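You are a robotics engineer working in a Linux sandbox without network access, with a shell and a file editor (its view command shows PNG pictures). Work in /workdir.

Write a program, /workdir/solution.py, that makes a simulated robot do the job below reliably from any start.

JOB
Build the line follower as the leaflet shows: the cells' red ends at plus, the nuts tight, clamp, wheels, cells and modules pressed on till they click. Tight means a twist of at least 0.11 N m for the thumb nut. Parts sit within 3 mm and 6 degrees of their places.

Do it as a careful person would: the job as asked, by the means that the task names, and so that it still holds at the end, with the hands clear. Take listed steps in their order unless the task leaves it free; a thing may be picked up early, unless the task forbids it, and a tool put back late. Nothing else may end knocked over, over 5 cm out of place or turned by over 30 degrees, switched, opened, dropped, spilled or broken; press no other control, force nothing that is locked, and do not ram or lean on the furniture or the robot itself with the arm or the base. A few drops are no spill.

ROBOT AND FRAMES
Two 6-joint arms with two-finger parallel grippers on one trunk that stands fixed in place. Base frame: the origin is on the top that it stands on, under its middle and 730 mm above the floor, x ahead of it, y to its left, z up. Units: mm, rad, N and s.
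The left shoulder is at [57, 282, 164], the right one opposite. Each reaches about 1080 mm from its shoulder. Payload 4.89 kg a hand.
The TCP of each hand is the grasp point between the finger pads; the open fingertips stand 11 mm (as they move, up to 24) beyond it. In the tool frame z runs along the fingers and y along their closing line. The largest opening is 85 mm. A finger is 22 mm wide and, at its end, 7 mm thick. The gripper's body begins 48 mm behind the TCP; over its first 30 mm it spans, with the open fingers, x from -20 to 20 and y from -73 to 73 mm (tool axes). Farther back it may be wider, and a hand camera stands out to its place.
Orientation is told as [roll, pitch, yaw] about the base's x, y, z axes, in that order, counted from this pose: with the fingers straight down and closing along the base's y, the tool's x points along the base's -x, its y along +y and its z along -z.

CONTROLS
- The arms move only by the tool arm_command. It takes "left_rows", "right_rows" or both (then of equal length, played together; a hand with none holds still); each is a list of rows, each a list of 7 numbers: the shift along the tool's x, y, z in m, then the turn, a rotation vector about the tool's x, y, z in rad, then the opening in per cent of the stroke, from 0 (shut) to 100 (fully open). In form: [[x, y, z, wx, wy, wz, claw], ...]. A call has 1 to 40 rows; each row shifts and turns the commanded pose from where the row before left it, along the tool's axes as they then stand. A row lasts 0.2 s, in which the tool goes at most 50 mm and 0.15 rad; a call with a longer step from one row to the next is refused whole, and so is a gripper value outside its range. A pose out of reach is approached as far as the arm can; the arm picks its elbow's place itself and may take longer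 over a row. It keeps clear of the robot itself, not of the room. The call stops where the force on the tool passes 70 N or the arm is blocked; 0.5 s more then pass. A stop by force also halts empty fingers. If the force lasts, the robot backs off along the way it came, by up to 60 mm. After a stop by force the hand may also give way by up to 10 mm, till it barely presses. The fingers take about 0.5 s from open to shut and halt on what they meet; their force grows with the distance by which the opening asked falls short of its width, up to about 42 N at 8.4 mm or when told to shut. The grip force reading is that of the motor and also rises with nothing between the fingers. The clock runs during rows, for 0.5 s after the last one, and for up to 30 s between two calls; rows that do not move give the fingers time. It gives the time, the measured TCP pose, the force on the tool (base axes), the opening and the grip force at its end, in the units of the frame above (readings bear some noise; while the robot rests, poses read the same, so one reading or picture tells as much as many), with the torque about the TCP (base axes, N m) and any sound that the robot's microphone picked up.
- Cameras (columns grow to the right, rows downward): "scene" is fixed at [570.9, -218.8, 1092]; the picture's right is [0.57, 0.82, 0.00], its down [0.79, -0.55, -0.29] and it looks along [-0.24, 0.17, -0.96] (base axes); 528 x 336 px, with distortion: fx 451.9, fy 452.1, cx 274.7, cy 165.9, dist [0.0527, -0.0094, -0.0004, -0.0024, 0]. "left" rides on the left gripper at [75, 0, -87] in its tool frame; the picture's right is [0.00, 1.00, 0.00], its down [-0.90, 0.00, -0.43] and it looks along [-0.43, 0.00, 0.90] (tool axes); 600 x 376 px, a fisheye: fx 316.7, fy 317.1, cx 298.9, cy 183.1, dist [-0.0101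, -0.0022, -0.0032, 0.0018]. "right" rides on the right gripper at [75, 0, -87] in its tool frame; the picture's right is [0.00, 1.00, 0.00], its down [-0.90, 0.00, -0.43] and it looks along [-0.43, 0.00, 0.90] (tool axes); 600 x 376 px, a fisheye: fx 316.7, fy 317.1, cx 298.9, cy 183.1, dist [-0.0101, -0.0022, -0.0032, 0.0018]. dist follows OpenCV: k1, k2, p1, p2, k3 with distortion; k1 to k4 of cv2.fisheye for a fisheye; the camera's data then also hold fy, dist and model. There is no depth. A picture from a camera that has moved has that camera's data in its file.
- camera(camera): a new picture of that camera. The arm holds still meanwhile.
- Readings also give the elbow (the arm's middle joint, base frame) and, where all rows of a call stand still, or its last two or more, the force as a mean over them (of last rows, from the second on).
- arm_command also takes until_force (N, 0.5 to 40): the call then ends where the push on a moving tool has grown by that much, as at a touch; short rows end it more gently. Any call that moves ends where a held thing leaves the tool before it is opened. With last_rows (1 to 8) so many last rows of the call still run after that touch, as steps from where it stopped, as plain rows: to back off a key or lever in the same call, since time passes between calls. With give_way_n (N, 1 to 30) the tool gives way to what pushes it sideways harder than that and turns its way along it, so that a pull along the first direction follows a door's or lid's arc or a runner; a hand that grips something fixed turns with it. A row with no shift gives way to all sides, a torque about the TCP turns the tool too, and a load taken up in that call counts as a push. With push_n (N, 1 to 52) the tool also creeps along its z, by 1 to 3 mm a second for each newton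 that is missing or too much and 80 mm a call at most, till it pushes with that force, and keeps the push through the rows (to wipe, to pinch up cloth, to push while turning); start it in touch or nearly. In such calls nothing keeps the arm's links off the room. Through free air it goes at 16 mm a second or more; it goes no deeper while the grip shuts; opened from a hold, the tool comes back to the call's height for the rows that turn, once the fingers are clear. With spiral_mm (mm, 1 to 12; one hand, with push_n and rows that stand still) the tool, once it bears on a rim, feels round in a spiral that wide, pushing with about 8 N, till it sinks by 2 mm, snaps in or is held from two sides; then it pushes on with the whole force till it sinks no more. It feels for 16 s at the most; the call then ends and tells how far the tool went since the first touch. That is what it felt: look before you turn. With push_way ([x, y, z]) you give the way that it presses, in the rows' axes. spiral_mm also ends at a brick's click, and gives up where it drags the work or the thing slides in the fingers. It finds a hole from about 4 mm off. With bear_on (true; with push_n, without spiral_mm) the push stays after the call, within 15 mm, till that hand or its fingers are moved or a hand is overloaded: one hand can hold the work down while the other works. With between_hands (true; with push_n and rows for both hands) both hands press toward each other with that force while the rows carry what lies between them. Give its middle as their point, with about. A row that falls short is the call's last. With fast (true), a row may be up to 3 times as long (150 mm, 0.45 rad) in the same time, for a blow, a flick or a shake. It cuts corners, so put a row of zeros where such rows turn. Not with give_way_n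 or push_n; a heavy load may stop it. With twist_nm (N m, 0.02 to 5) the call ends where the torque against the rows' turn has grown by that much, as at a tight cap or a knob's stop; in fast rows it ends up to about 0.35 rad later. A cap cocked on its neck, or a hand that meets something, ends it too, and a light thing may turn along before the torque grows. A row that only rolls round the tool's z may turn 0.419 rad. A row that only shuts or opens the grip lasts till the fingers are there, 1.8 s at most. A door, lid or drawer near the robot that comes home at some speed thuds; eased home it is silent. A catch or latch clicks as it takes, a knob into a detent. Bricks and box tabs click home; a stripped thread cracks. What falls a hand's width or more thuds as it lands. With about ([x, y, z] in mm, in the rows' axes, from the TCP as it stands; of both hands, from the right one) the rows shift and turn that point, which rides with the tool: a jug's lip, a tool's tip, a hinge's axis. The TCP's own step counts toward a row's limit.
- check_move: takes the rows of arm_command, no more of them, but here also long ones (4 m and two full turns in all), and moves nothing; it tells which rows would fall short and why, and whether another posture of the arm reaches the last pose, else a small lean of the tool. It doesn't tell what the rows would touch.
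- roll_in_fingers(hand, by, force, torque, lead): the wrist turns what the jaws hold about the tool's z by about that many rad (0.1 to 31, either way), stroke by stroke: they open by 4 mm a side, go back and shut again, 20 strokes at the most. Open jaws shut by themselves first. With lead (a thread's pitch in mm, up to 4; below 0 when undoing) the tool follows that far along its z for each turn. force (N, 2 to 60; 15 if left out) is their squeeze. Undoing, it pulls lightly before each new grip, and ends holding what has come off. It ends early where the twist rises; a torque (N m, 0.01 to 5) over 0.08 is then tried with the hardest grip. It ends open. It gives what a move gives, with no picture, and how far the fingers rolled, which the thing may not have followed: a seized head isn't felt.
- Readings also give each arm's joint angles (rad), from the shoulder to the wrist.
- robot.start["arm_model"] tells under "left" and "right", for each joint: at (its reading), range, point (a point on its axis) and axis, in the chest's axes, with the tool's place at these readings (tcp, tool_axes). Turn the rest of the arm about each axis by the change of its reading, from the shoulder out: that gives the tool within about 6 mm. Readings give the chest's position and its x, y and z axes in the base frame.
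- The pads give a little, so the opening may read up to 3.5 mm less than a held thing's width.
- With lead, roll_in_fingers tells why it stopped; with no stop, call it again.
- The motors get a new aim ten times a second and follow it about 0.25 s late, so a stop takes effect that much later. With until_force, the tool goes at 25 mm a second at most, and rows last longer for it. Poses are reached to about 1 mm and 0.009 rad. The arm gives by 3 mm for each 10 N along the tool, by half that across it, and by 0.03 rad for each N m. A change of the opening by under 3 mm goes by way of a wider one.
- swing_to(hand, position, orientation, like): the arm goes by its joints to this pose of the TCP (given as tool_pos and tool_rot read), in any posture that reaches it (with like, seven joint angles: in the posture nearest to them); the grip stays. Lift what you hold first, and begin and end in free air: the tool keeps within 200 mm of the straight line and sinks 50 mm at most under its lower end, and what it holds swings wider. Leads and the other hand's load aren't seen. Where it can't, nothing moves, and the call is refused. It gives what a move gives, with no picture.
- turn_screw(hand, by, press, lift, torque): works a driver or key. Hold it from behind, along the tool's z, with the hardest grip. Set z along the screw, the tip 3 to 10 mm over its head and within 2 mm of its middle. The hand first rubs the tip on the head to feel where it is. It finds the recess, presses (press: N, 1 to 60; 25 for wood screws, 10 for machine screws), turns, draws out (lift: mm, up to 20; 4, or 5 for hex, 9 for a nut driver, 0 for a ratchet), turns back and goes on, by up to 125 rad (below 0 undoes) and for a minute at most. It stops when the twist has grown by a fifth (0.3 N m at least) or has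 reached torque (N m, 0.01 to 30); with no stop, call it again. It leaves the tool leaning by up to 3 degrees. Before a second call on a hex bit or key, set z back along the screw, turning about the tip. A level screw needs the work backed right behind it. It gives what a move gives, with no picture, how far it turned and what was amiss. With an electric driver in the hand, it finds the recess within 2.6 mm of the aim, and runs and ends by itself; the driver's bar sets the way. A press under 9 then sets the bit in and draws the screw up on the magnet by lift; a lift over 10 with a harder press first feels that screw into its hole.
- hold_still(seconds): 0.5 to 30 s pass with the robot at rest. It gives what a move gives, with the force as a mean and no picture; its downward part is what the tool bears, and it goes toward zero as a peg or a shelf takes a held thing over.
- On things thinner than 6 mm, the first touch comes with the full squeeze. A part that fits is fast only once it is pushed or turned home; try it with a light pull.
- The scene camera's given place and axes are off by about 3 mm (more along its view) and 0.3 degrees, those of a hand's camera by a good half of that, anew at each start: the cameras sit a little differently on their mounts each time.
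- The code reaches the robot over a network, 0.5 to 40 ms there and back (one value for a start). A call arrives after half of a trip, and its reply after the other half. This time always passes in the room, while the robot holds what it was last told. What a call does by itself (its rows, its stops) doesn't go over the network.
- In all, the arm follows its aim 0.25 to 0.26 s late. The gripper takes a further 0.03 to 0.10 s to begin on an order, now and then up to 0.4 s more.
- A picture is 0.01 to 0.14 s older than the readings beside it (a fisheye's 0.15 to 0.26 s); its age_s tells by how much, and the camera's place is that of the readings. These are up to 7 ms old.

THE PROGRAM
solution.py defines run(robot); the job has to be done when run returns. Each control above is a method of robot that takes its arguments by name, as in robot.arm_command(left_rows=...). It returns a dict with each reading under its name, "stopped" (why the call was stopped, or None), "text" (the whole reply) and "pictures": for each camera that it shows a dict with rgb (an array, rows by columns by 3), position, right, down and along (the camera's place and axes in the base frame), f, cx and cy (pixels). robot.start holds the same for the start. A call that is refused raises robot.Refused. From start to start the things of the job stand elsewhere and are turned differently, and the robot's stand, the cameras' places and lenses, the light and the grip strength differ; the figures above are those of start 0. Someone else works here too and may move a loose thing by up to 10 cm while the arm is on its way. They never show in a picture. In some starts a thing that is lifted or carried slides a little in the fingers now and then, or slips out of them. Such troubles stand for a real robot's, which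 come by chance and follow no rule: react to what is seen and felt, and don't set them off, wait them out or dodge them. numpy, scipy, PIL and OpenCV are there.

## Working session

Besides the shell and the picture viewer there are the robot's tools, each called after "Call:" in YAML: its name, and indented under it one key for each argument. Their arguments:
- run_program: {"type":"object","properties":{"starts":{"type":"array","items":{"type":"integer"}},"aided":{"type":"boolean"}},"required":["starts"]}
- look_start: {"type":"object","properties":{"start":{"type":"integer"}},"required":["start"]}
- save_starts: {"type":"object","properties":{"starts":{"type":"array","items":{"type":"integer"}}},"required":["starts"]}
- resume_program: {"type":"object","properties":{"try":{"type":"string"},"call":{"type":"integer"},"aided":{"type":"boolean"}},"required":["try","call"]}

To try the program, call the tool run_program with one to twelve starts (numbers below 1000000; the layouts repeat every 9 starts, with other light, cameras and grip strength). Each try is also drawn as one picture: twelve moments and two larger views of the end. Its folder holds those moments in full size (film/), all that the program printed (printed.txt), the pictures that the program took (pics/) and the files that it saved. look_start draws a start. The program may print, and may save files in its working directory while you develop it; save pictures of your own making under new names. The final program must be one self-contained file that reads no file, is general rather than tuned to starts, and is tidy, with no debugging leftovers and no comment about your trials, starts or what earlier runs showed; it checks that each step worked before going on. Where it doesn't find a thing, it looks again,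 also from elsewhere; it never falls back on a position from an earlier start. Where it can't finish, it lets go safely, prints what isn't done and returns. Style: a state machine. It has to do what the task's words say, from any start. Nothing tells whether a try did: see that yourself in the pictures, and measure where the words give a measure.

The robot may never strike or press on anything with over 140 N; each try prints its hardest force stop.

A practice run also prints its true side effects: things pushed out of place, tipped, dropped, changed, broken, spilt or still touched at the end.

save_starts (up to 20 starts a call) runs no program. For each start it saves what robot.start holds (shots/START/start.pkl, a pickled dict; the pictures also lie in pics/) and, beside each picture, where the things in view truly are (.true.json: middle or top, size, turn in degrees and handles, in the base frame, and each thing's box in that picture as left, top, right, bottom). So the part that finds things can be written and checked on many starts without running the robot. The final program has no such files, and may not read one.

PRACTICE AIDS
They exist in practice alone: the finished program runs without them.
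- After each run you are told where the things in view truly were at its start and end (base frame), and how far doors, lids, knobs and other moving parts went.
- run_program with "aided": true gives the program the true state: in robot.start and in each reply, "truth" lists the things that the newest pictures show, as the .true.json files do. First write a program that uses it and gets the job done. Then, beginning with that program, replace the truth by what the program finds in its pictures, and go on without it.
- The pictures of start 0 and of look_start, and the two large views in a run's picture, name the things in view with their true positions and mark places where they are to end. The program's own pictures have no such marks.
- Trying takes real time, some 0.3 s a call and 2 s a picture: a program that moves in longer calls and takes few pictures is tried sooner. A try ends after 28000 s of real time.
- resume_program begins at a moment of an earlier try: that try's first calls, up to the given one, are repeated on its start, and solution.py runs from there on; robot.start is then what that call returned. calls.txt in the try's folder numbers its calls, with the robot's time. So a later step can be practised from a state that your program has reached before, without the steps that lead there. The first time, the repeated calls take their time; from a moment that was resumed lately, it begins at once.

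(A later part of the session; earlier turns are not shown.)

```bash
cd /workdir; cat src/a_geometry.py src/b_camera.py src/c_arm.py
```

```text
"""Builds the line follower kit with the right arm and its hand camera."""

import functools
import itertools
from dataclasses import dataclass

import cv2
import numpy as np
from scipy.ndimage import gaussian_filter
from scipy.spatial.transform import Rotation

# ------------------------------------------------------------------------------------------------
# Poses are 4 x 4 matrices in mm.
# ------------------------------------------------------------------------------------------------

X, Y, Z = np.eye(3)


def unit(v):
    return v / (np.linalg.norm(v, axis=-1, keepdims=True) + 1e-12)


def spin(vector):
    return cv2.Rodrigues(np.asarray(vector, float))[0]


def spin_vector(R):
    return Rotation.from_matrix(R).as_rotvec()


def pose(p=(0, 0, 0), R=np.eye(3)):
    T = np.eye(4)
    T[:3, :3], T[:3, 3] = R, p
    return T


def turn(axis, degrees):
    return pose(R=spin(axis * np.radians(degrees)))


def shift(x=0.0, y=0.0, z=0.0):
    return pose((x, y, z))


def inverse(T):
    return pose(-T[:3, :3].T @ T[:3, 3], T[:3, :3].T)


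def apply(T, points):
    return np.asarray(points, float) @ T[:3, :3].T + T[:3, 3]


def moved(T, by):
    return pose(T[:3, 3] + by, T[:3, :3])


def nudged(T, step):
    """T shifted by step[:3] and turned about its own origin by step[3:], both in the base's axes."""
    return pose(T[:3, 3] + step[:3], spin(step[3:]) @ T[:3, :3])


def gap(A, B):
    """The step that takes A to B."""
    return np.r_[B[:3, 3] - A[:3, 3], spin_vector(B[:3, :3] @ A[:3, :3].T)]


def angle_between(a, b):
    return np.degrees(np.arccos(np.clip(unit(a) @ unit(b), -1, 1)))


# ------------------------------------------------------------------------------------------------
# Shapes are unions of painted boxes and cylinders.
# ------------------------------------------------------------------------------------------------

def box(centre, size, paint):
    return -1, centre, size, paint


def bevelled(centre, size, bevel, paint):
    return [box(centre, np.array(size) - 2 * bevel * (1 - axis), paint) for axis in (X, Y, Z)]


def rod(axis, centre, diameter, length, paint):
    size = [diameter] * 3
    size[axis] = length
    return axis, centre, size, paint


class Shape:
    def __init__(self, solids):
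        self.axis = np.array([s[0] for s in solids])
        self.centre = np.array([s[1] for s in solids], float)
        self.half = np.array([s[2] for s in solids], float) / 2
        self.paint = np.array([s[3] for s in solids])
        self.radial = ((np.arange(3) != self.axis[:, None]) & (self.axis[:, None] >= 0)).astype(float)
        self.radius = (self.half * self.radial).max(1)
        self.low, self.high = (self.centre - self.half).min(0), (self.centre + self.half).max(0)
        self.middle, self.reach = (self.low + self.high) / 2, np.linalg.norm(self.high - self.low) / 2
        self.edges = self._edges()
        self.skin = self.points(*self.edges[:2])

    def _edges(self, spacing=1.8):
        """Samples along all sharp edges: the solid, the place in its unit box and the tangent."""
        solid, place, tangent = [], [], []
        for i, (axis, half) in enumerate(zip(self.axis, self.half)):
            for a in range(3) if axis < 0 else [axis]:
                b, c = (a + 1) % 3, (a + 2) % 3
                A, B, C = np.eye(3)[[a, b, c]]
                if axis < 0:
                    n = int(min(2 * half[a] / spacing, 4 + half[a] / 2))
                    for t, s, r in itertools.product((np.arange(n) + 1) / (n + 1) * 2 - 1, (-1, 1), (-1, 1)):
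                        solid.append(i), place.append(t * A + s * B + r * C), tangent.append(A)
                else:
                    n = int(np.clip(2 * np.pi * half[b] / spacing, 12, 60))
                    for t, s in itertools.product(np.arange(n) * 2 * np.pi / n, (-1, 1)):
                        solid.append(i), place.append(s * A + np.cos(t) * B + np.sin(t) * C)
                        tangent.append(np.cos(t) * C - np.sin(t) * B)
        return np.array(solid), np.array(place), np.array(tangent)

    def outline(self, eye):
        """The sharp edges and the cylinders' contour lines as seen from eye."""
        solid, place, tangent = ([a] for a in self.edges)
        for i in np.flatnonzero(self.axis >= 0):
            A, away = np.eye(3)[self.axis[i]], (eye - self.centre[i]) * self.radial[i]
            lean = self.radius[i] / (np.linalg.norm(away) + 1e-9)
            n = int(self.half[i] @ A)
            if lean < 0.7 and n:
                along = ((np.arange(n) + 1) / (n + 1) * 2 - 1)[:, None] * A
                for s in (-1, 1):
                    place.append(along + unit(away) * lean + s * np.cross(A, unit(away)) * np.sqrt(1 - lean ** 2))
                    solid.append(np.full(n, i)), tangent.append(np.tile(A, (n, 1)))
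        return np.concatenate(solid), np.concatenate(place), np.concatenate(tangent)

    def points(self, solid, place):
        return self.centre[solid] + self.half[solid] * place

    def cast(self, eye, rays):
        """Depth and paint of each ray's first hit; the depth is inf for a miss."""
        rays = np.where(np.abs(rays) < 1e-9, 1e-9, rays)
        offset = self.centre - eye
        mid = [np.outer(1 / rays[:, a], offset[:, a]) for a in range(3)]
        span = [np.outer(1 / np.abs(rays[:, a]), self.half[:, a]) for a in range(3)]
        enters = [m - s for m, s in zip(mid, span)]
        leave = np.minimum(np.minimum(mid[0] + span[0], mid[1] + span[1]), mid[2] + span[2])
        a, b = rays ** 2 @ self.radial.T + 1e-12, rays @ (offset * self.radial).T
        square = b * b - a * ((offset ** 2 * self.radial).sum(1) - self.radius ** 2)
        root, is_round = np.sqrt(np.maximum(square, 0)), self.axis >= 0
        enters.append(np.where(is_round, np.where(square > 0, (b - root) / a, np.inf), -np.inf))
        leave = np.minimum(leave, np.where(is_round, (b + root) / a, np.inf))
        enter = np.maximum(np.maximum(enters[0], enters[1]), np.maximum(enters[2], enters[3]))
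        enter = np.where((enter < leave) & (enter > 0), enter, np.inf)
        return enter.min(1), self.paint[enter.argmin(1)]

    def distance(self, points):
        """Distance of each point from the shape, below 0 inside it."""
        d = np.abs(points[:, None] - self.centre)
        across = np.linalg.norm(d * self.radial, axis=2, keepdims=True) - self.radius[:, None]
        d = np.where(self.radial > 0, across / np.where(across > 0, np.sqrt(2), 1), d - self.half)
        return (np.linalg.norm(np.maximum(d, 0), axis=2) + np.minimum(d.max(2), 0)).min(1)


# ------------------------------------------------------------------------------------------------
# Cameras
# ------------------------------------------------------------------------------------------------

class View:
    """A picture with its lens and the camera's pose (x right, y down, z along)."""

    def __init__(self, data):
        u, _, vt = np.linalg.svd(np.array([data["right"], data["down"], data["along"]], float).T)
        self.given = self.pose = pose(data["position"], u @ vt)
        self.focal = np.array([data["f"], data.get("fy", data["f"])])
        self.centre = np.array([data["cx"], data["cy"]])
        self.dist, self.fisheye = np.array(data["dist"], float), data["model"] == "fisheye"
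        self.rgb = np.asarray(data["rgb"], np.float32)
        self.size = np.array(self.rgb.shape[1::-1])

    @property
    def eye(self):
        return self.pose[:3, 3]

    def _stretch(self, s):
        k = self.dist
        return 1 + s * (k[0] + s * (k[1] + s * (k[2] + s * k[3] if self.fisheye else k[4])))

    def _skew(self, q):
        p1, p2 = self.dist[2:4]
        x, y = q[..., 0], q[..., 1]
        return np.stack([2 * p1 * x * y + p2 * (3 * x * x + y * y), p1 * (x * x + 3 * y * y) + 2 * p2 * x * y], -1)

    def pixels(self, local):
        """Where points, given in the camera's own axes, show in the picture."""
        q, depth = local[..., :2], local[..., 2:]
        if self.fisheye:
            angle = np.arctan2(np.linalg.norm(q, axis=-1, keepdims=True), depth)
            return unit(q) * angle * self._stretch(angle ** 2) * self.focal + self.centre
        q = np.clip(q / np.maximum(depth, 1e-3), -2, 2)
        return (q * self._stretch((q * q).sum(-1, keepdims=True)) + self._skew(q)) * self.focal + self.centre

    def project(self, points):
        return self.pixels((points - self.eye) @ self.pose[:3, :3])

    def rays(self, pixels):
        q = seen = (pixels - self.centre) / self.focal
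        for _ in range(3):
            q = (seen if self.fisheye else seen - self._skew(q)) / self._stretch((q * q).sum(-1, keepdims=True))
        angle = np.linalg.norm(q, axis=-1, keepdims=True)
        local = (unit(q) * np.sin(angle), np.cos(angle)) if self.fisheye else (q, np.ones_like(angle))
        return unit(np.concatenate(local, -1)) @ self.pose[:3, :3].T

    def on_level(self, pixels, z):
        rays = self.rays(pixels)
        return self.eye + rays * (z - self.eye[2]) / np.minimum(rays[..., 2:], -1e-3)

    def shows(self, pixels, border=4):
        return ((pixels > border) & (pixels < self.size - 1 - border)).all(-1)

    def sample(self, pixels):
        return cv2.remap(self.rgb, pixels.astype(np.float32), None, cv2.INTER_CUBIC, borderMode=cv2.BORDER_REPLICATE)


# ------------------------------------------------------------------------------------------------
# The arm
# ------------------------------------------------------------------------------------------------

DOWN = np.diag([-1.0, 1.0, -1.0])
STROKE = 85.0
JOINTS = [0, 1, 3, 4, 5, 6]


class Trouble(Exception):
    """A step did not work out."""


def upright(yaw, lean=np.zeros(3)):
    """The tool's axes: fingers down, turned by yaw, then leant by a level rotation vector."""
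    return spin(lean) @ spin(Z * yaw) @ DOWN


def yaw_and_lean(R):
    lean = unit(np.cross(-Z, R[:, 2])) * np.radians(angle_between(-Z, R[:, 2]))
    level = spin(-lean) @ R @ DOWN
    return np.arctan2(level[1, 0], level[0, 0]), lean


def wrap(angle):
    return (angle + np.pi) % (2 * np.pi) - np.pi


class Chain:
    """The kinematics of one arm."""

    def __init__(self, start, side):
        model, chest = start["arm_model"][side], pose(start["chest position"], np.array(start["chest axes"]).T)
        self.at, self.range = np.array(model["at"])[JOINTS], np.array(model["range"])[JOINTS]
        self.point = apply(chest, model["point"])[JOINTS]
        self.axis = unit(np.array(model["axis"])[JOINTS] @ chest[:3, :3].T)
        self.tool = chest @ pose(model["tcp"], Rotation.from_matrix(np.array(model["tool_axes"]).T).as_matrix())

    def forward(self, q):
        """The tool's pose, and a point and the axis of each joint."""
        T, points, axes = np.eye(4), [], []
        for point, axis, angle in zip(self.point, self.axis, q - self.at):
            points.append(apply(T, point)), axes.append(T[:3, :3] @ axis)
            R = spin(axis * angle)
            T = T @ pose(point - R @ point, R)
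        return T @ self.tool, np.array(points), np.array(axes)

    def solve(self, target, q):
        """The joint angles near q that give this pose, or None."""
        weight = np.repeat([1 / 300, 1], 3)
        for _ in range(40):
            T, points, axes = self.forward(q)
            error = gap(T, target) * weight
            if np.linalg.norm(error) < 1e-3:
                q = np.r_[q[:5], wrap(q[5])]
                return q if ((q > self.range[:, 0] + 0.06) & (q < self.range[:, 1] - 0.06)).all() else None
            J = np.c_[np.cross(axes, T[:3, 3] - points), axes].T * weight[:, None]
            step = np.linalg.solve(J.T @ J + 1e-4 * np.eye(6), J.T @ error)
            q = q + step / max(1, np.abs(step).max() / 0.5)
        return None


class Arm:
    def __init__(self, robot, side):
        self.robot, self.side, self.reply = robot, side, dict(robot.start)
        self.chain = Chain(robot.start, side)
        self.aim, self.opening = self.pose, min(self.width, STROKE)

    def call(self, control, **arguments):
        self.reply.update({"stopped": None, **getattr(self.robot, control)(**arguments)})
        return self.reply

    def reading(self, name):
        return np.array(self.reply[f"{self.side}_{name}"], float)

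    @property
    def pose(self):
        return pose(self.reading("tool_pos"), Rotation.from_euler("xyz", self.reading("tool_rot")).as_matrix() @ DOWN)

    @property
    def joints(self):
        return self.reading("joint angles")[JOINTS]

    @property
    def width(self):
        return float(self.reading("gripper_width"))

    @property
    def force(self):
        return self.reading("force")

    def row(self, A, B):
        step = inverse(A) @ B
        claw = float(np.clip(100 * self.opening / STROKE, 0, 100))
        return [*(step[:3, 3] / 1000).tolist(), *spin_vector(step[:3, :3]).tolist(), claw]

    def line(self, A, B, step=45.0):
        """Poses from A to B, a row apart."""
        whole = gap(A, B)
        n = int(np.ceil(max(np.linalg.norm(whole[:3]) / step, np.linalg.norm(whole[3:]) / 0.14, 1)))
        return [nudged(A, whole * (i + 1) / n) for i in range(n)]

    def move(self, *way, opening=None, step=45.0, rest=0, **options):
        """Goes through these poses and rests for some rows; tells whether the call ran to its end."""
        self.opening = self.opening if opening is None else opening
        poses = [self.aim]
        for target in way:
            poses += self.line(poses[-1], target, step)
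        poses += [poses[-1]] * rest
        rows = [self.row(A, B) for A, B in zip(poses, poses[1:])]
        for i in range(0, len(rows), 40):
            if self.call("arm_command", **{f"{self.side}_rows": rows[i:i + 40]}, **options)["stopped"]:
                break
        miss = gap(self.pose, poses[-1])
        strayed = (np.linalg.norm(miss[:3]) > 4 or np.linalg.norm(miss[3:]) > 0.04) and np.linalg.norm(self.force) < 4
        lost = self.reply["stopped"] or strayed or "push_n" in options or "give_way_n" in options
        self.aim = self.pose if lost else poses[-1]
        return not (self.reply["stopped"] or strayed)

    def settle(self, target, tolerance=0.3, tries=4):
        """Corrects the aim until the measured pose is the target."""
        for _ in range(tries):
            miss = gap(self.pose, target)
            if np.linalg.norm(miss[:3] * [1, 1, 0.5]) < tolerance and np.linalg.norm(miss[3:]) < tolerance / 60:
                break
            self.move(nudged(self.aim, miss * 0.8), rest=2)

    def reaches(self, *way):
        poses = [self.aim, *way]
        rows = [self.row(A, B) for A, B in zip(poses, poses[1:])]
        return "every row is in reach" in self.robot.check_move(**{f"{self.side}_rows": rows})["text"]

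    def sweep(self, A, qa, B, qb):
        """Poses from A to B that turn the hand the way round which its last joint allows."""
        (yaw_a, lean_a), (yaw_b, lean_b) = yaw_and_lean(A[:3, :3]), yaw_and_lean(B[:3, :3])
        by_joints = (qb[0] - qa[0]) * self.chain.axis[0, 2] - (qb[5] - qa[5])
        swing = by_joints + wrap(yaw_b - yaw_a - by_joints)
        n = int(max(abs(swing) / 0.55, np.linalg.norm(lean_b - lean_a) / 0.55, 0)) + 1
        return [pose(A[:3, 3] + s * (B - A)[:3, 3], upright(yaw_a + s * swing, lean_a + s * (lean_b - lean_a)))
                for s in (np.arange(n) + 1) / n]
```

```bash
cd /workdir; cat src/d_kit.py
```

```text
# ------------------------------------------------------------------------------------------------
# The kit. The chassis' frame lies in the middle of its plate's top, y to the rear, x to the side
# of the plus contacts. Each part's frame lies in its middle.
# ------------------------------------------------------------------------------------------------

# Each paint: its colour beside the tray's blue, its darkest and brightest shade, and its glare.
PAINTS = [((85, 150, 195), 0.35, 1.3, 15), ((48, 50, 55), 0.3, 1.7, 70), ((215, 222, 230), 0.5, 1.3, 0),
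          ((150, 165, 175), 0.35, 1.7, 60), ((175, 165, 30), 0.4, 1.4, 120), ((28, 120, 70), 0.3, 1.3, 200),
          ((55, 158, 90), 0.3, 1.3, 80), ((35, 76, 160), 0.3, 1.3, 120), ((160, 42, 40), 0.35, 1.4, 110),
          ((35, 180, 185), 0.35, 1.3, 120), ((115, 132, 155), 0.45, 1.4, 30), ((65, 100, 130), 0.5, 1.4, 60)]
TRAY_BLUE, BLACK, WHITE, STEEL, YELLOW, GREEN, LIME, BLUE, RED, TEAL, GREY, MIRROR, UNKNOWN = range(13)
BOTH = (-1, 1)
FLOOR = -19.6
STUDS = [(-34, 82.3), (34, 82.3), (-34, -65.7), (34, -65.7)]
CRADLES = (-13.8, -44.8)


@dataclass
class Grip:
    """Where the pads may hold a part, and how far beyond that point the fingertips must reach."""
    point: tuple
    axis: np.ndarray
    width: float
    depth: float
    cost: float = 0.0


@dataclass(eq=False)
class Kind:
    """A kind of part. It looks the same when turned about round_axis or by a half turn about a flip axis."""
    name: str
    shape: Shape
    grips: tuple = ()
    round_axis: np.ndarray = None
    flips: tuple = ()


@dataclass(eq=False)
class Thing:
    kind: Kind
    pose: np.ndarray

    @property
    def place(self):
        return self.pose[:3, 3]


@dataclass(eq=False)
class Seat:
    """A part's place on the chassis: the way in, how long it is, and the push that clicks the part home."""
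    name: str
    kind: Kind
    pose: np.ndarray
    engage: float
    push: float = 0.0
    way: tuple = (0, 0, -1)


TRAY = Kind("tray", Shape(
    [box((3.5, -1, FLOOR - 4.5), (750, 316, 9), TRAY_BLUE)]
    + [box((k * x, y, FLOOR / 2 - 0.75), (w, d, -FLOOR - 1.5), GREY)
       for k in BOTH for x, y, w, d in ((49.6, -17.2, 5.7, 58.6), (30, 96.6, 19.6, 5.7), (37.8, -96.3, 13, 5.7))]))

CHASSIS = Kind("chassis", Shape(
    [box((0, 0, -2), (91, 184.1, 4), RED), box((0, -84.45, 3.65), (25.8, 4.6, 7.3), BLACK)]
    + [rod(2, (x, y, 23), 4.8, 46, UNKNOWN) for x, y in STUDS]
    + [solid for k in BOTH for solid in (
        rod(2, (k * 10, 38.3, 10.7), 10.5, 21.4, RED), rod(2, (k * 10, 38.3, 26), 5.6, 8.6, RED),
        *[box((k * 31.5 + j * 11.3, 38.8, 2.8), (3.3, 67.6, 5.6), RED) for j in BOTH],
        *[box((k * 31.5, 38.8 + j * 32.2, 2.8), (19.3, 3.3, 5.6), RED) for j in BOTH])]
    + [solid for y in CRADLES for solid in (
        box((0, y, 0.75), (67, 7.5, 1.5), BLACK),
        box((-35.4, y, 8.4), (4.3, 15.8, 16.8), BLACK), box((35.4, y, 8.4), (4.3, 15.8, 16.8), WHITE),
        *[box((k * 24, y + j * 11.1, 6), (5.7, 2.8, 12), BLACK) for k in BOTH for j in BOTH])]))

MOTOR = Kind("motor", Shape(
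    bevelled((0, 11.7, 0), (18.8, 37.4, 22), 1.5, YELLOW)
    + [rod(1, (0, -17, 0), 18, 20, STEEL), box((0, -28.7, 0), (18.8, 3.4, 22), BLACK),
       rod(0, (-12.1, 19, 0), 8, 5.4, YELLOW), rod(0, (-19.5, 19, 0), 5.4, 9.6, WHITE)]),
    (Grip((0, -19, 0), X, 18.8, 0), Grip((0, 0, 0), Y, 61, 0, 25), Grip((0, 0, 0), Z, 22, 0, 10)))

CLAMP = Kind("clamp", Shape(
    [box((0, 0, 0), (80, 18, 10), LIME)] + [rod(2, (k * 10, 0, 0), 6.1, 10.1, UNKNOWN) for k in BOTH]),
    (Grip((0, 0, 0), Y, 18, 0), Grip((0, 0, 0), Z, 10, 0, 10), Grip((0, 0, 0), X, 80, -3, 30)), flips=(Z,))

WHEEL = Kind("wheel", Shape(
    [rod(0, (0, 0, 0), 56, 17, BLACK), rod(0, (-8.5, 0, 0), 43, 0.4, YELLOW), rod(0, (8.5, 0, 0), 43, 0.4, STEEL),
     rod(0, (8.5, 0, 0), 6, 0.6, BLACK)]),
    (Grip((-3, 0, 0), Y, 55.6, 3.5), Grip((0, 0, 0), Y, 55.6, 3.5, 5)), round_axis=X)

SENSOR = Kind("line sensor", Shape(
    [box((0, 0, 5.7), (56, 24, 1.6), GREEN), box((0, 5, -0.8), (56, 14, 11.4), BLACK),
     box((0, -7, -0.8), (56, 10, 11.4), GREEN)]
    + [rod(2, (x, -7.5, 6.5), 3.6, 0.2, WHITE) for x in (-22, -11, 0, 11, 22)]),
    (Grip((0, 0, 0), Y, 24, 0), Grip((0, 0, 0), X, 56, 0, 20), Grip((0, 0, 0), Z, 13, 0, 10)))

CELL = Kind("cell", Shape([rod(0, (-5, 0, 0), 18.2, 55, TEAL), rod(0, (27.5, 0, 0), 18.2, 10, RED)]),
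            (Grip((0, 0, 0), Y, 18.4, 3.5),), round_axis=X)

PILLAR = Kind("pillar", Shape(
    [rod(2, (0, 0, 0), 13.6, 35.8, MIRROR), rod(2, (0, 0, 0), 13.4, 36, STEEL), rod(2, (0, 0, 0), 5.8, 36.2, UNKNOWN)]),
    tuple(Grip((0, 0, k * 9), Y, 13.6, 3.5) for k in BOTH), round_axis=Z, flips=(X,))

DECK = Kind("top deck", Shape(
    [box((0, 0, -5.5), (52, 148, 4), WHITE), box((0, 0, 2), (13.7, 35.8, 11), BLACK),
     box((0, 60, -0.25), (13.5, 7.5, 6.5), BLACK), box((0, -69, -0.25), (21.5, 5.8, 6.5), BLACK)]
    + [box((0, k * 74, -5.5), (90, 20, 4), WHITE) for k in BOTH]
    + [rod(2, (k * 34, j * 74, -5.5), 5.9, 4.1, UNKNOWN) for k in BOTH for j in BOTH]),
    (Grip((0, 0, 2), Y, 36, -1), Grip((0, 0, 2), X, 13.7, -1), Grip((0, 0, -5.5), X, 52, -0.5, 30)))

NUT = Kind("thumb nut", Shape([rod(2, (0, 0, 0), 22.2, 14, BLACK)]), (Grip((0, 0, 0), Y, 22.4, -1),), round_axis=Z)

SONAR = Kind("sonar", Shape(
    [box((0, 0, -10.5), (40, 13, 10), BLACK), box((0, 2.75, 5), (43.6, 3.1, 21), BLUE)]
    + [rod(1, (k * 12.5, -3.2, 7), 15.6, 9.3, STEEL) for k in BOTH]),
    (Grip((0, -1.3, 3), Y, 13.5, 2), Grip((0, 0, -3), X, 43.6, 0, 30)))

DRIVER = Kind("motor driver", Shape(
    [box((0, 0, -5.3), (27.6, 19.7, 9.4), BLACK), box((0, 0, 0.2), (27.6, 19.7, 1.6), RED),
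     box((0, 0, 5.25), (15.9, 12.5, 8.5), BLACK)]),
    (Grip((0, 0, -4.5), Y, 19.8, 0), Grip((0, 0, -4.5), X, 27.6, 0, 10)), flips=(Z,))

CONTROLLER = Kind("controller", Shape(
    [box((0, 0, -4.3), (40, 58, 13.4), BLACK), box((0, 0, 3.2), (40, 58, 1.6), BLUE),
     box((0, 24, 6.5), (12, 11, 5), STEEL), box((0, -7, 4.7), (12, 12, 1.4), BLACK)]
    + [box((k * 17.3, -4.5, 6.75), (3, 42, 5.5), BLACK) for k in BOTH]),
    (Grip((0, 0, -3.5), X, 40.2, 0), Grip((0, 0, -3.5), Y, 58, 0, 20)))

# The leaflet's steps, in their order.
SEATS = [
    Seat("first motor", MOTOR, shift(-31.5, 38.8, 11), 5.6),
    Seat("second motor", MOTOR, shift(31.5, 38.8, 11) @ turn(Y, 180), 5.6),
    Seat("clamp", CLAMP, shift(0, 38.3, 27), 8.5, 20),
    Seat("first wheel", WHEEL, shift(-55.3, 57.8, 11), 9.5, 12, (1, 0, 0)),
    Seat("second wheel", WHEEL, shift(55.3, 57.8, 11) @ turn(Z, 180), 9.5, 12, (-1, 0, 0)),
    Seat("line sensor", SENSOR, shift(0, -89.7, 6.5), 7.3, 20),
    *[Seat(f"cell {i + 1}", CELL, shift(0, y, 10.6), 15, 20) for i, y in enumerate(CRADLES)],
    *[Seat(f"pillar {i + 1}", PILLAR, shift(x, y, 18), 46) for i, (x, y) in enumerate(STUDS)],
    Seat("top deck", DECK, shift(0, 8.3, 43.5), 10),
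    *[Seat(f"thumb nut {i + 1}", NUT, shift(*STUDS[k], 47), 7) for i, k in enumerate((0, 3, 1, 2))],
    Seat("sonar", SONAR, shift(0, -60.7, 55.5), 6.5, 20),
    Seat("motor driver", DRIVER, shift(0, 68.3, 50), 6.5, 20),
    Seat("controller", CONTROLLER, shift(0, 8.3, 51), 11, 20),
]


# ------------------------------------------------------------------------------------------------
# The hand, in the tool's frame
# ------------------------------------------------------------------------------------------------

def fingertip(width):
    """How far the fingertips stand beyond the TCP at this opening."""
    return np.sqrt(57.5 ** 2 - (width / 2 - 5.7) ** 2) - 33.3


def bar(a, b, thick, wide, spacing):
    """Points on the skin of a bar from a to b in the y-z plane."""
    a, b = np.r_[0, a], np.r_[0, b]
    axes = [X * wide / 2, unit(np.cross(X, b - a)) * thick / 2, (b - a) / 2]
    steps = [np.linspace(-1, 1, int(2 * np.linalg.norm(v) / spacing) + 2) for v in axes]
    grid = np.stack(np.meshgrid(*steps), -1).reshape(-1, 3)
    return (a + b) / 2 + grid[np.abs(grid).max(1) == 1] @ np.array(axes)


@functools.lru_cache(maxsize=None)
def hand_pieces(width):
    """The hand's pieces as points, each with the room that it needs; the fingers' pieces come first."""
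    h, t = width / 2, fingertip(width)
    crank = (55 + 7 * width / STROKE, -64 - 23 * width / STROKE)
    finger = [((h + 3.5, t), (h + 3.5, t - 37.5), 7, 22, 3.5, 1.2), ((h + 10, t - 8), (h + 10, t - 44), 6, 16, 4, 0.3),
              ((h + 7.5, t - 39), (13, -77), 13, 39, 6, 3), ((h + 4, t - 43), (h + 31, t - 52), 14, 24, 6, 3),
              ((h + 25.5, t - 46), crank, 14, 24, 6, 3)]
    pieces = [(bar(*piece[:5]) * [1, k, 1], piece[5]) for piece in finger for k in BOTH]
    return pieces + [(bar((0, -50), (0, -78), 90, 40, 10), 4), (bar((0, -78), (0, -105), 135, 76, 14), 7),
                     (bar((0, -105), (0, -290), 90, 90, 25), 12), (bar((0, -75), (0, -120), 55, 55, 14) + 70 * X, 7)]


@functools.lru_cache(maxsize=None)
def hand_points(width):
    pieces = hand_pieces(width)
    return np.concatenate([p for p, _ in pieces]), np.concatenate([np.full(len(p), room) for p, room in pieces])
```

```bash
cd /workdir; cat src/e_vision.py src/f_search.py
```

```text
# ------------------------------------------------------------------------------------------------
# Seeing: the shapes are compared with the pictures by their paints and their edges.
# ------------------------------------------------------------------------------------------------

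def bluish(rgb):
    r, g, b = np.moveaxis(rgb + 4, -1, 0)
    return (b > 1.35 * r) & (g > 1.2 * r) & (b > g) & (b < 1.7 * g) & (g > 50)


def colour_bins(rgb):
    return tuple(np.moveaxis((np.sqrt(np.clip(rgb, 0, 255) / 256) * 40).astype(int), -1, 0))


def paint_odds(light):
    """For each colour, the log likelihood of each paint in this light."""
    random, n = np.random.default_rng(0), 5000
    table = np.zeros((40, 40, 40, len(PAINTS) + 1), np.float32)
    for i, (colour, dark, bright, glare) in enumerate(PAINTS):
        shade = np.exp(random.uniform(np.log(dark), np.log(bright), (n, 1)))
        seen = colour * shade * random.normal(1, 0.05, (n, 3)) + glare * random.uniform(0, 1, (n, 1)) ** 4
        np.add.at(table[..., i], colour_bins(seen * light + random.normal(0, 3, (n, 3))), 40 ** 3 / n)
    table = gaussian_filter(table, (0.8, 0.8, 0.8, 0))
    table[..., UNKNOWN] = 6
    return np.log(np.minimum(table, 100) + 0.7)


def trace(eye, rays, things):
    """Depth, paint and thing that each ray meets."""
    depth, paint, owner = np.full(len(rays), np.inf), np.full(len(rays), UNKNOWN), np.full(len(rays), -1)
    for k, thing in enumerate(things):
        shape, start, local = thing.kind.shape, apply(inverse(thing.pose), eye), rays @ thing.pose[:3, :3]
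        to_middle = shape.middle - start
        near = np.flatnonzero(to_middle @ to_middle - (local @ to_middle) ** 2 < shape.reach ** 2)
        if len(near):
            hit, hit_paint = shape.cast(start, local[near])
            first = hit < depth[near]
            depth[near[first]], paint[near[first]], owner[near[first]] = hit[first], hit_paint[first], k
    return depth, paint, owner


class Sight(View):
    """A hand camera's picture, with the part of it that the fingers leave clear and the odds of each paint."""

    def __init__(self, data, tool, width, mounting, things):
        super().__init__(data)
        self.tool = tool
        self.remount(mounting)
        hidden = np.zeros(self.rgb.shape[:2], np.uint8)
        for points, _ in hand_pieces(round(width))[:10]:
            cv2.fillConvexPoly(hidden, cv2.convexHull(self.project(apply(tool, points)).astype(np.int32)), 1)
        hidden[-22:] = 1
        self.clear = cv2.dilate(hidden, np.ones((5, 5), np.uint8)) == 0
        grid = self.grid(8)
        colours = self.at(self.rgb, grid)
        blue = bluish(colours) & self.at(self.clear, grid)
        on_tray = blue & (trace(self.eye, self.rays(grid).reshape(-1, 3), things)[1].reshape(blue.shape) == TRAY_BLUE)
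        chosen = next((colours[m] for m in (on_tray, blue) if m.sum() > 30), np.array([PAINTS[TRAY_BLUE][0]]))
        chosen = chosen[chosen.sum(1) >= np.percentile(chosen.sum(1), 30)]
        self.odds = paint_odds(np.median(chosen, 0) / PAINTS[TRAY_BLUE][0])[colour_bins(self.rgb)]

    def remount(self, mounting):
        self.pose = self.given @ mounting

    def grid(self, step):
        return np.stack(np.meshgrid(*[np.arange(0.0, n, step) for n in self.size]), -1)

    def at(self, image, pixels, *more):
        x, y = np.moveaxis(np.clip(np.rint(pixels), 0, self.size - 1).astype(int), -1, 0)
        return image[(y, x, *more)]

    def sees(self, pixels, border=4):
        return self.shows(pixels, border) & self.at(self.clear, pixels)

    def face(self, thing, count=400):
        """Points spread evenly over the thing's image, their paints, and the pixels that each stands for."""
        outline = self.project(apply(thing.pose, thing.kind.shape.skin[::3]))
        low, high = outline.min(0) - 1, outline.max(0) + 1
        step = max(np.sqrt(np.prod(high - low) / count), 0.8)
        grid = np.stack(np.meshgrid(*[np.arange(a, b, step) for a, b in zip(low, high)]), -1).reshape(-1, 2)
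        rays = self.rays(grid)
        depth, paint, owner = trace(self.eye, rays, [thing])
        return self.eye + rays[owner == 0] * depth[owner == 0, None], paint[owner == 0], step ** 2

    def edges(self, thing, others, search):
        """Finds the thing's edges within search pixels: model points, pixels, normals, weights, and how many were sought."""
        shape, world = thing.kind.shape, [thing, *others]
        solid, place, tangent = shape.outline(apply(inverse(thing.pose), self.eye))
        points = apply(thing.pose, shape.points(solid, place))
        pixels, rays = self.project(points), points - self.eye
        keep = np.flatnonzero(self.sees(pixels, 6))
        keep = keep[trace(self.eye, unit(rays[keep]), world)[0] > np.linalg.norm(rays[keep], axis=1) - 0.4]
        along = unit(self.project(points[keep] + 0.1 * tangent[keep] @ thing.pose[:3, :3].T) - pixels[keep])
        normal = along[:, ::-1] * [1, -1]
        beside = pixels[keep, None] + normal[:, None] * np.array([-2.2, -0.6, 0.6, 2.2])[:, None]
        paint = trace(self.eye, self.rays(beside).reshape(-1, 3), world)[1].reshape(-1, 4)
        clean = (paint[:, 0] == paint[:, 1]) & (paint[:, 1] != paint[:, 2]) & (paint[:, 2] == paint[:, 3])
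        clean &= self.sees(beside).all(1)
        keep, along, normal, paint = keep[clean], along[clean], normal[clean], paint[clean]
        if not len(keep):
            return keep, points[keep], along, normal, np.zeros(0), 0
        offsets = np.arange(-search - 3, search + 3.01, 0.25)
        line = pixels[keep, None] + normal[:, None] * offsets[:, None]
        profile = sum(self.sample(line + along[:, None] * k) for k in (-1, 0, 1)) / 3
        slope = np.linalg.norm(profile[:, 14:-8] - profile[:, 8:-14], axis=2)
        side = np.clip(self.at(self.odds, line, paint[:, :1]) - self.at(self.odds, line, paint[:, 3:]), -2, 2)
        n = len(offsets) - 24
        fits = sum(side[:, 12 - k:][:, :n] - side[:, 12 + k:][:, :n] for k in (5, 8, 11)) / 12
        offsets, rows = offsets[12:-12], np.arange(len(keep))
        peak = (slope[:, 1:-1] >= slope[:, 2:]) & (slope[:, 1:-1] > slope[:, :-2]) & self.sees(line[:, 12:-12])
        merit = peak * np.sqrt(slope[:, 1:-1]) * np.maximum(fits, 0) * np.exp(-0.5 * (offsets / search) ** 2)
        best = merit.argmax(1)
        a, b, c = (slope[rows, best + k] for k in range(3))
        offset = offsets[best] + 0.25 * np.clip(0.5 * (a - c) / (a - 2 * b + c - 1e-9), -1, 1)
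        weight = (merit[rows, best] > 0) * np.clip((b - 8) / 30, 0, 1) * np.clip(2 * fits[rows, best], 0, 1)
        found = weight > 0.05
        return (np.c_[solid, place][keep][found], points[keep][found], (pixels[keep] + normal * offset[:, None])[found],
                normal[found], weight[found], len(keep))

    def misfit(self, points, pixels, normals):
        """How far the points lie off their edges, and how that changes as each point moves."""
        off = ((self.project(points + 0.01 * np.vstack([np.zeros(3), np.eye(3)])[:, None]) - pixels) * normals).sum(2)
        return off[0], (off[1:] - off[0]).T / 0.01


def refine(group, sights, others, doubt, axes=np.eye(3), searches=(4, 2.5, 1.5), mounting=None):
    """Moves the group as one body until its edges lie on those in the pictures.

    doubt tells how far off it may be, in mm and degrees about the given axes. With a mounting, the camera's
    place on the hand is fitted too, and returned."""
    start, size = group[0].pose, 6 if mounting is None else 12
    frame = np.kron(np.eye(2), axes)
    prior = np.diag(np.r_[np.zeros(6), np.repeat([1 / 3, 1 / 0.008], 3) ** 2][:size])
    prior[:6, :6] = frame @ np.diag((np.array(doubt, float) * np.repeat([1, np.pi / 180], 3)) ** -2) @ frame.T
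    for search in searches:
        found, origin = [], group[0].pose
        for sight in sights:
            edges = [sight.edges(thing, [t for t in group + others if t is not thing], search) for thing in group]
            found.append([np.concatenate([e[k] for e in edges]) for k in range(1, 5)])
        for scale in (search / 2, search / 3, search / 4, search / 4):
            error = np.r_[gap(start, group[0].pose), [] if mounting is None else gap(np.eye(4), mounting)]
            A, b = prior.copy(), -prior @ error
            for sight, (points, pixels, normals, weights) in zip(sights, found):
                points = apply(group[0].pose @ inverse(origin), points)
                off, pull = sight.misfit(points, pixels, normals)
                J = np.c_[pull, np.cross(points - group[0].place, pull),
                          -pull @ sight.pose[:3, :3], -np.cross(points - sight.eye, pull) @ sight.pose[:3, :3]][:, :size]
                weighted = J.T * weights / (1 + (off / scale) ** 2)
                A, b = A + weighted @ J, b - weighted @ off
            step = np.linalg.solve(A, b)
            change = nudged(group[0].pose, step[:6]) @ inverse(group[0].pose)
            for thing in group:
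                thing.pose = change @ thing.pose
            if mounting is not None:
                mounting = mounting @ nudged(np.eye(4), step[6:])
                for sight in sights:
                    sight.remount(mounting)
    return mounting


@dataclass
class Rating:
    """How well a thing fits a picture: the shares of it in view, in the right paint and with its edges found."""
    seen: float
    paint: float
    edges: float
    gain: float

    @property
    def good(self):
        return self.gain > 0 and self.paint > 0.6 and self.edges > 0.5


def rate(thing, sight, others):
    points, paint, area = sight.face(thing, 900)
    pixels, rays = sight.project(points), points - sight.eye
    depth, behind, _ = trace(sight.eye, unit(rays), others)
    seen = sight.sees(pixels) & (depth > np.linalg.norm(rays, axis=1) - 0.5)
    if seen.sum() < 10:
        return Rating(0, 0, 0, 0)
    odds, rows = sight.at(sight.odds, pixels[seen]), np.arange(seen.sum())
    own = odds[rows, paint[seen]]
    _, points, pixels, normals, _, sought = sight.edges(thing, others, 2)
    close = np.abs(sight.misfit(points, pixels, normals)[0]) < 1.2
    return Rating(seen.mean(), np.mean(own > np.minimum(odds.max(1) - 2, 1.5)), close.sum() / (sought + 3),
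                  np.clip(own - odds[rows, behind[seen]], -3, 3).sum() * area)


# ------------------------------------------------------------------------------------------------
# Finding parts that lie about
# ------------------------------------------------------------------------------------------------

RESTING = (8, 8, 0.15, 0.2, 0.2, 20)
FALLEN = (8, 8, 0.7, 3, 3, 20)


def lowest(kind, T):
    return apply(T, kind.shape.skin)[:, 2].min()


def likenesses(kind, spins=16):
    """The turns of a part that leave it looking the same."""
    turns = [np.eye(4)] + [turn(axis, 180) for axis in kind.flips]
    if kind.round_axis is None:
        return turns
    return [T @ turn(kind.round_axis, 360 * k / spins) for T in turns for k in range(spins)]


@functools.lru_cache(maxsize=None)
def rests(kind):
    """The ways a part can lie on a level surface at height 0, upright first."""
    found = []
    for T in (np.eye(4), turn(Y, 180), turn(X, 90), turn(X, -90), turn(Y, 90), turn(Y, -90)):
        if not any(np.allclose((T @ S)[2], known[2] * [1, 1, 1, 0]) for S in likenesses(kind, 4) for known in found):
            found.append(shift(z=-lowest(kind, T)) @ T)
    return found


def headings(kind, rest, step):
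    """The turns about the vertical that tell apart."""
    if kind.round_axis is not None and abs(rest[2, :3] @ kind.round_axis) > 0.9:
        return [0]
    twin = any(np.allclose(turn(Z, 180) @ rest, rest @ S) for S in likenesses(kind, 4))
    return np.arange(0, 180 if twin else 360, step)


def doubt_at_rest(thing):
    """Upright parts stand flat; others, and wheels in their chocks, may lean."""
    flat = abs(thing.pose[2, 2]) > 0.97 or thing.kind is CELL
    return RESTING if flat and thing.kind is not WHEEL else FALLEN


class Search:
    """Looks in one picture for what the known things do not explain."""

    def __init__(self, sight, known, ground):
        self.sight, self.known, self.ground = sight, known, ground
        grid = sight.grid(2)
        _, paint, owner = (a.reshape(grid.shape[:2]) for a in trace(sight.eye, sight.rays(grid).reshape(-1, 3), known))
        odds, kernel = sight.odds[::2, ::2], np.ones((3, 3), np.uint8)
        possible = np.stack([cv2.dilate((paint == k).astype(np.uint8), kernel) for k in range(UNKNOWN + 1)], -1)
        self.open = (paint != UNKNOWN) & sight.clear[::2, ::2] & (possible[..., UNKNOWN] == 0)
        self.foreign = self.open & (odds.max(2) - (odds * possible - 9.0 * (1 - possible)).max(2) > 2.5)
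        behind = cv2.resize((odds * possible - 9.0 * (1 - possible)).max(2).astype(np.float32), tuple(map(int, sight.size)))
        self.gain = np.clip(sight.odds - behind[..., None], -3, 3) * sight.clear[..., None]
        self.on_tray = owner == 0

    def spots(self):
        """The pixels of each patch of foreign colour on the tray."""
        joined = cv2.morphologyEx((self.foreign & self.on_tray).astype(np.uint8), cv2.MORPH_CLOSE, np.ones((3, 3)))
        count, labels = cv2.connectedComponents(joined)
        spots = [np.argwhere(labels == k)[:, ::-1] * 2.0 for k in range(1, count)]
        return [spot for spot in spots if self.area(spot) > 50]

    def area(self, spot):
        place = self.sight.on_level(spot.mean(0), self.ground)
        return len(spot) * 4 * (np.linalg.norm(place - self.sight.eye) / self.sight.focal[0]) ** 2

    def plausible(self, kind, spot):
        odds = self.sight.at(self.sight.odds, spot)
        paints = np.setdiff1d(kind.shape.paint, UNKNOWN)
        matching = np.mean(odds[:, paints].max(1) > np.minimum(odds.max(1) - 1.5, 1.5))
        size = np.sort(kind.shape.high - kind.shape.low)
        return matching > 0.45 and self.area(spot) > (0.1 if kind is PILLAR else 0.3) * size[0] * size[1]

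    def match(self, kind, rest, spot, level):
        """The best headings and places near the spot for a part that lies this way: (gain, pose) each."""
        sight, found = self.sight, []
        height = level + rest[2, 3]
        centre = sight.on_level(spot.mean(0), height)
        scale = sight.focal[0] / np.linalg.norm(centre - sight.eye)
        span = np.ptp(spot, axis=0) / 4 + 0.5 * kind.shape.reach * scale
        step = max(1.0, span.max() / 10)
        slides = np.stack(np.meshgrid(*[np.arange(-s, s + 1, step) for s in span]), -1).reshape(-1, 1, 2)
        for heading in headings(kind, rest, 10 if kind.shape.reach > 45 else 15):
            T = pose(centre) @ turn(Z, heading) @ pose(R=rest[:3, :3])
            points, paint, area = sight.face(Thing(kind, T), 250)
            pixels = sight.project(points) + slides
            gain = (sight.at(self.gain, pixels, paint) * sight.shows(pixels, 0)).sum(1) * area
            place = sight.on_level(sight.project(centre) + slides[gain.argmax(), 0], height)
            found.append((gain.max(), pose(place, T[:3, :3])))
        return sorted(found, key=lambda pair: -pair[0])[:3]

    def identify(self, spot, kinds):
        """The part that explains the spot best, with its rating, or None."""
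        best, kinds = None, [kind for kind in kinds if self.plausible(kind, spot)]
        for ways in (slice(0, 2), slice(2, 6)):
            guesses = [(gain, Thing(kind, T)) for kind in kinds for rest in rests(kind)[ways]
                       for gain, T in self.match(kind, rest, spot, self.ground)]
            guesses.sort(key=lambda pair: -pair[0])
            for gain, thing in guesses[:4]:
                if gain > max(0, 0.6 * guesses[0][0]):
                    refine([thing], [self.sight], self.known, doubt_at_rest(thing), searches=(4, 3, 1.5))
                    rating = rate(thing, self.sight, self.known)
                    merit = rating.gain * (0.5 + rating.edges)
                    if rating.good and (best is None or merit > best[0]):
                        best = merit, thing, rating
            if best and best[2].edges > 0.8 and best[2].gain > 7 * len(spot):
                break
        return best and best[1:]
```

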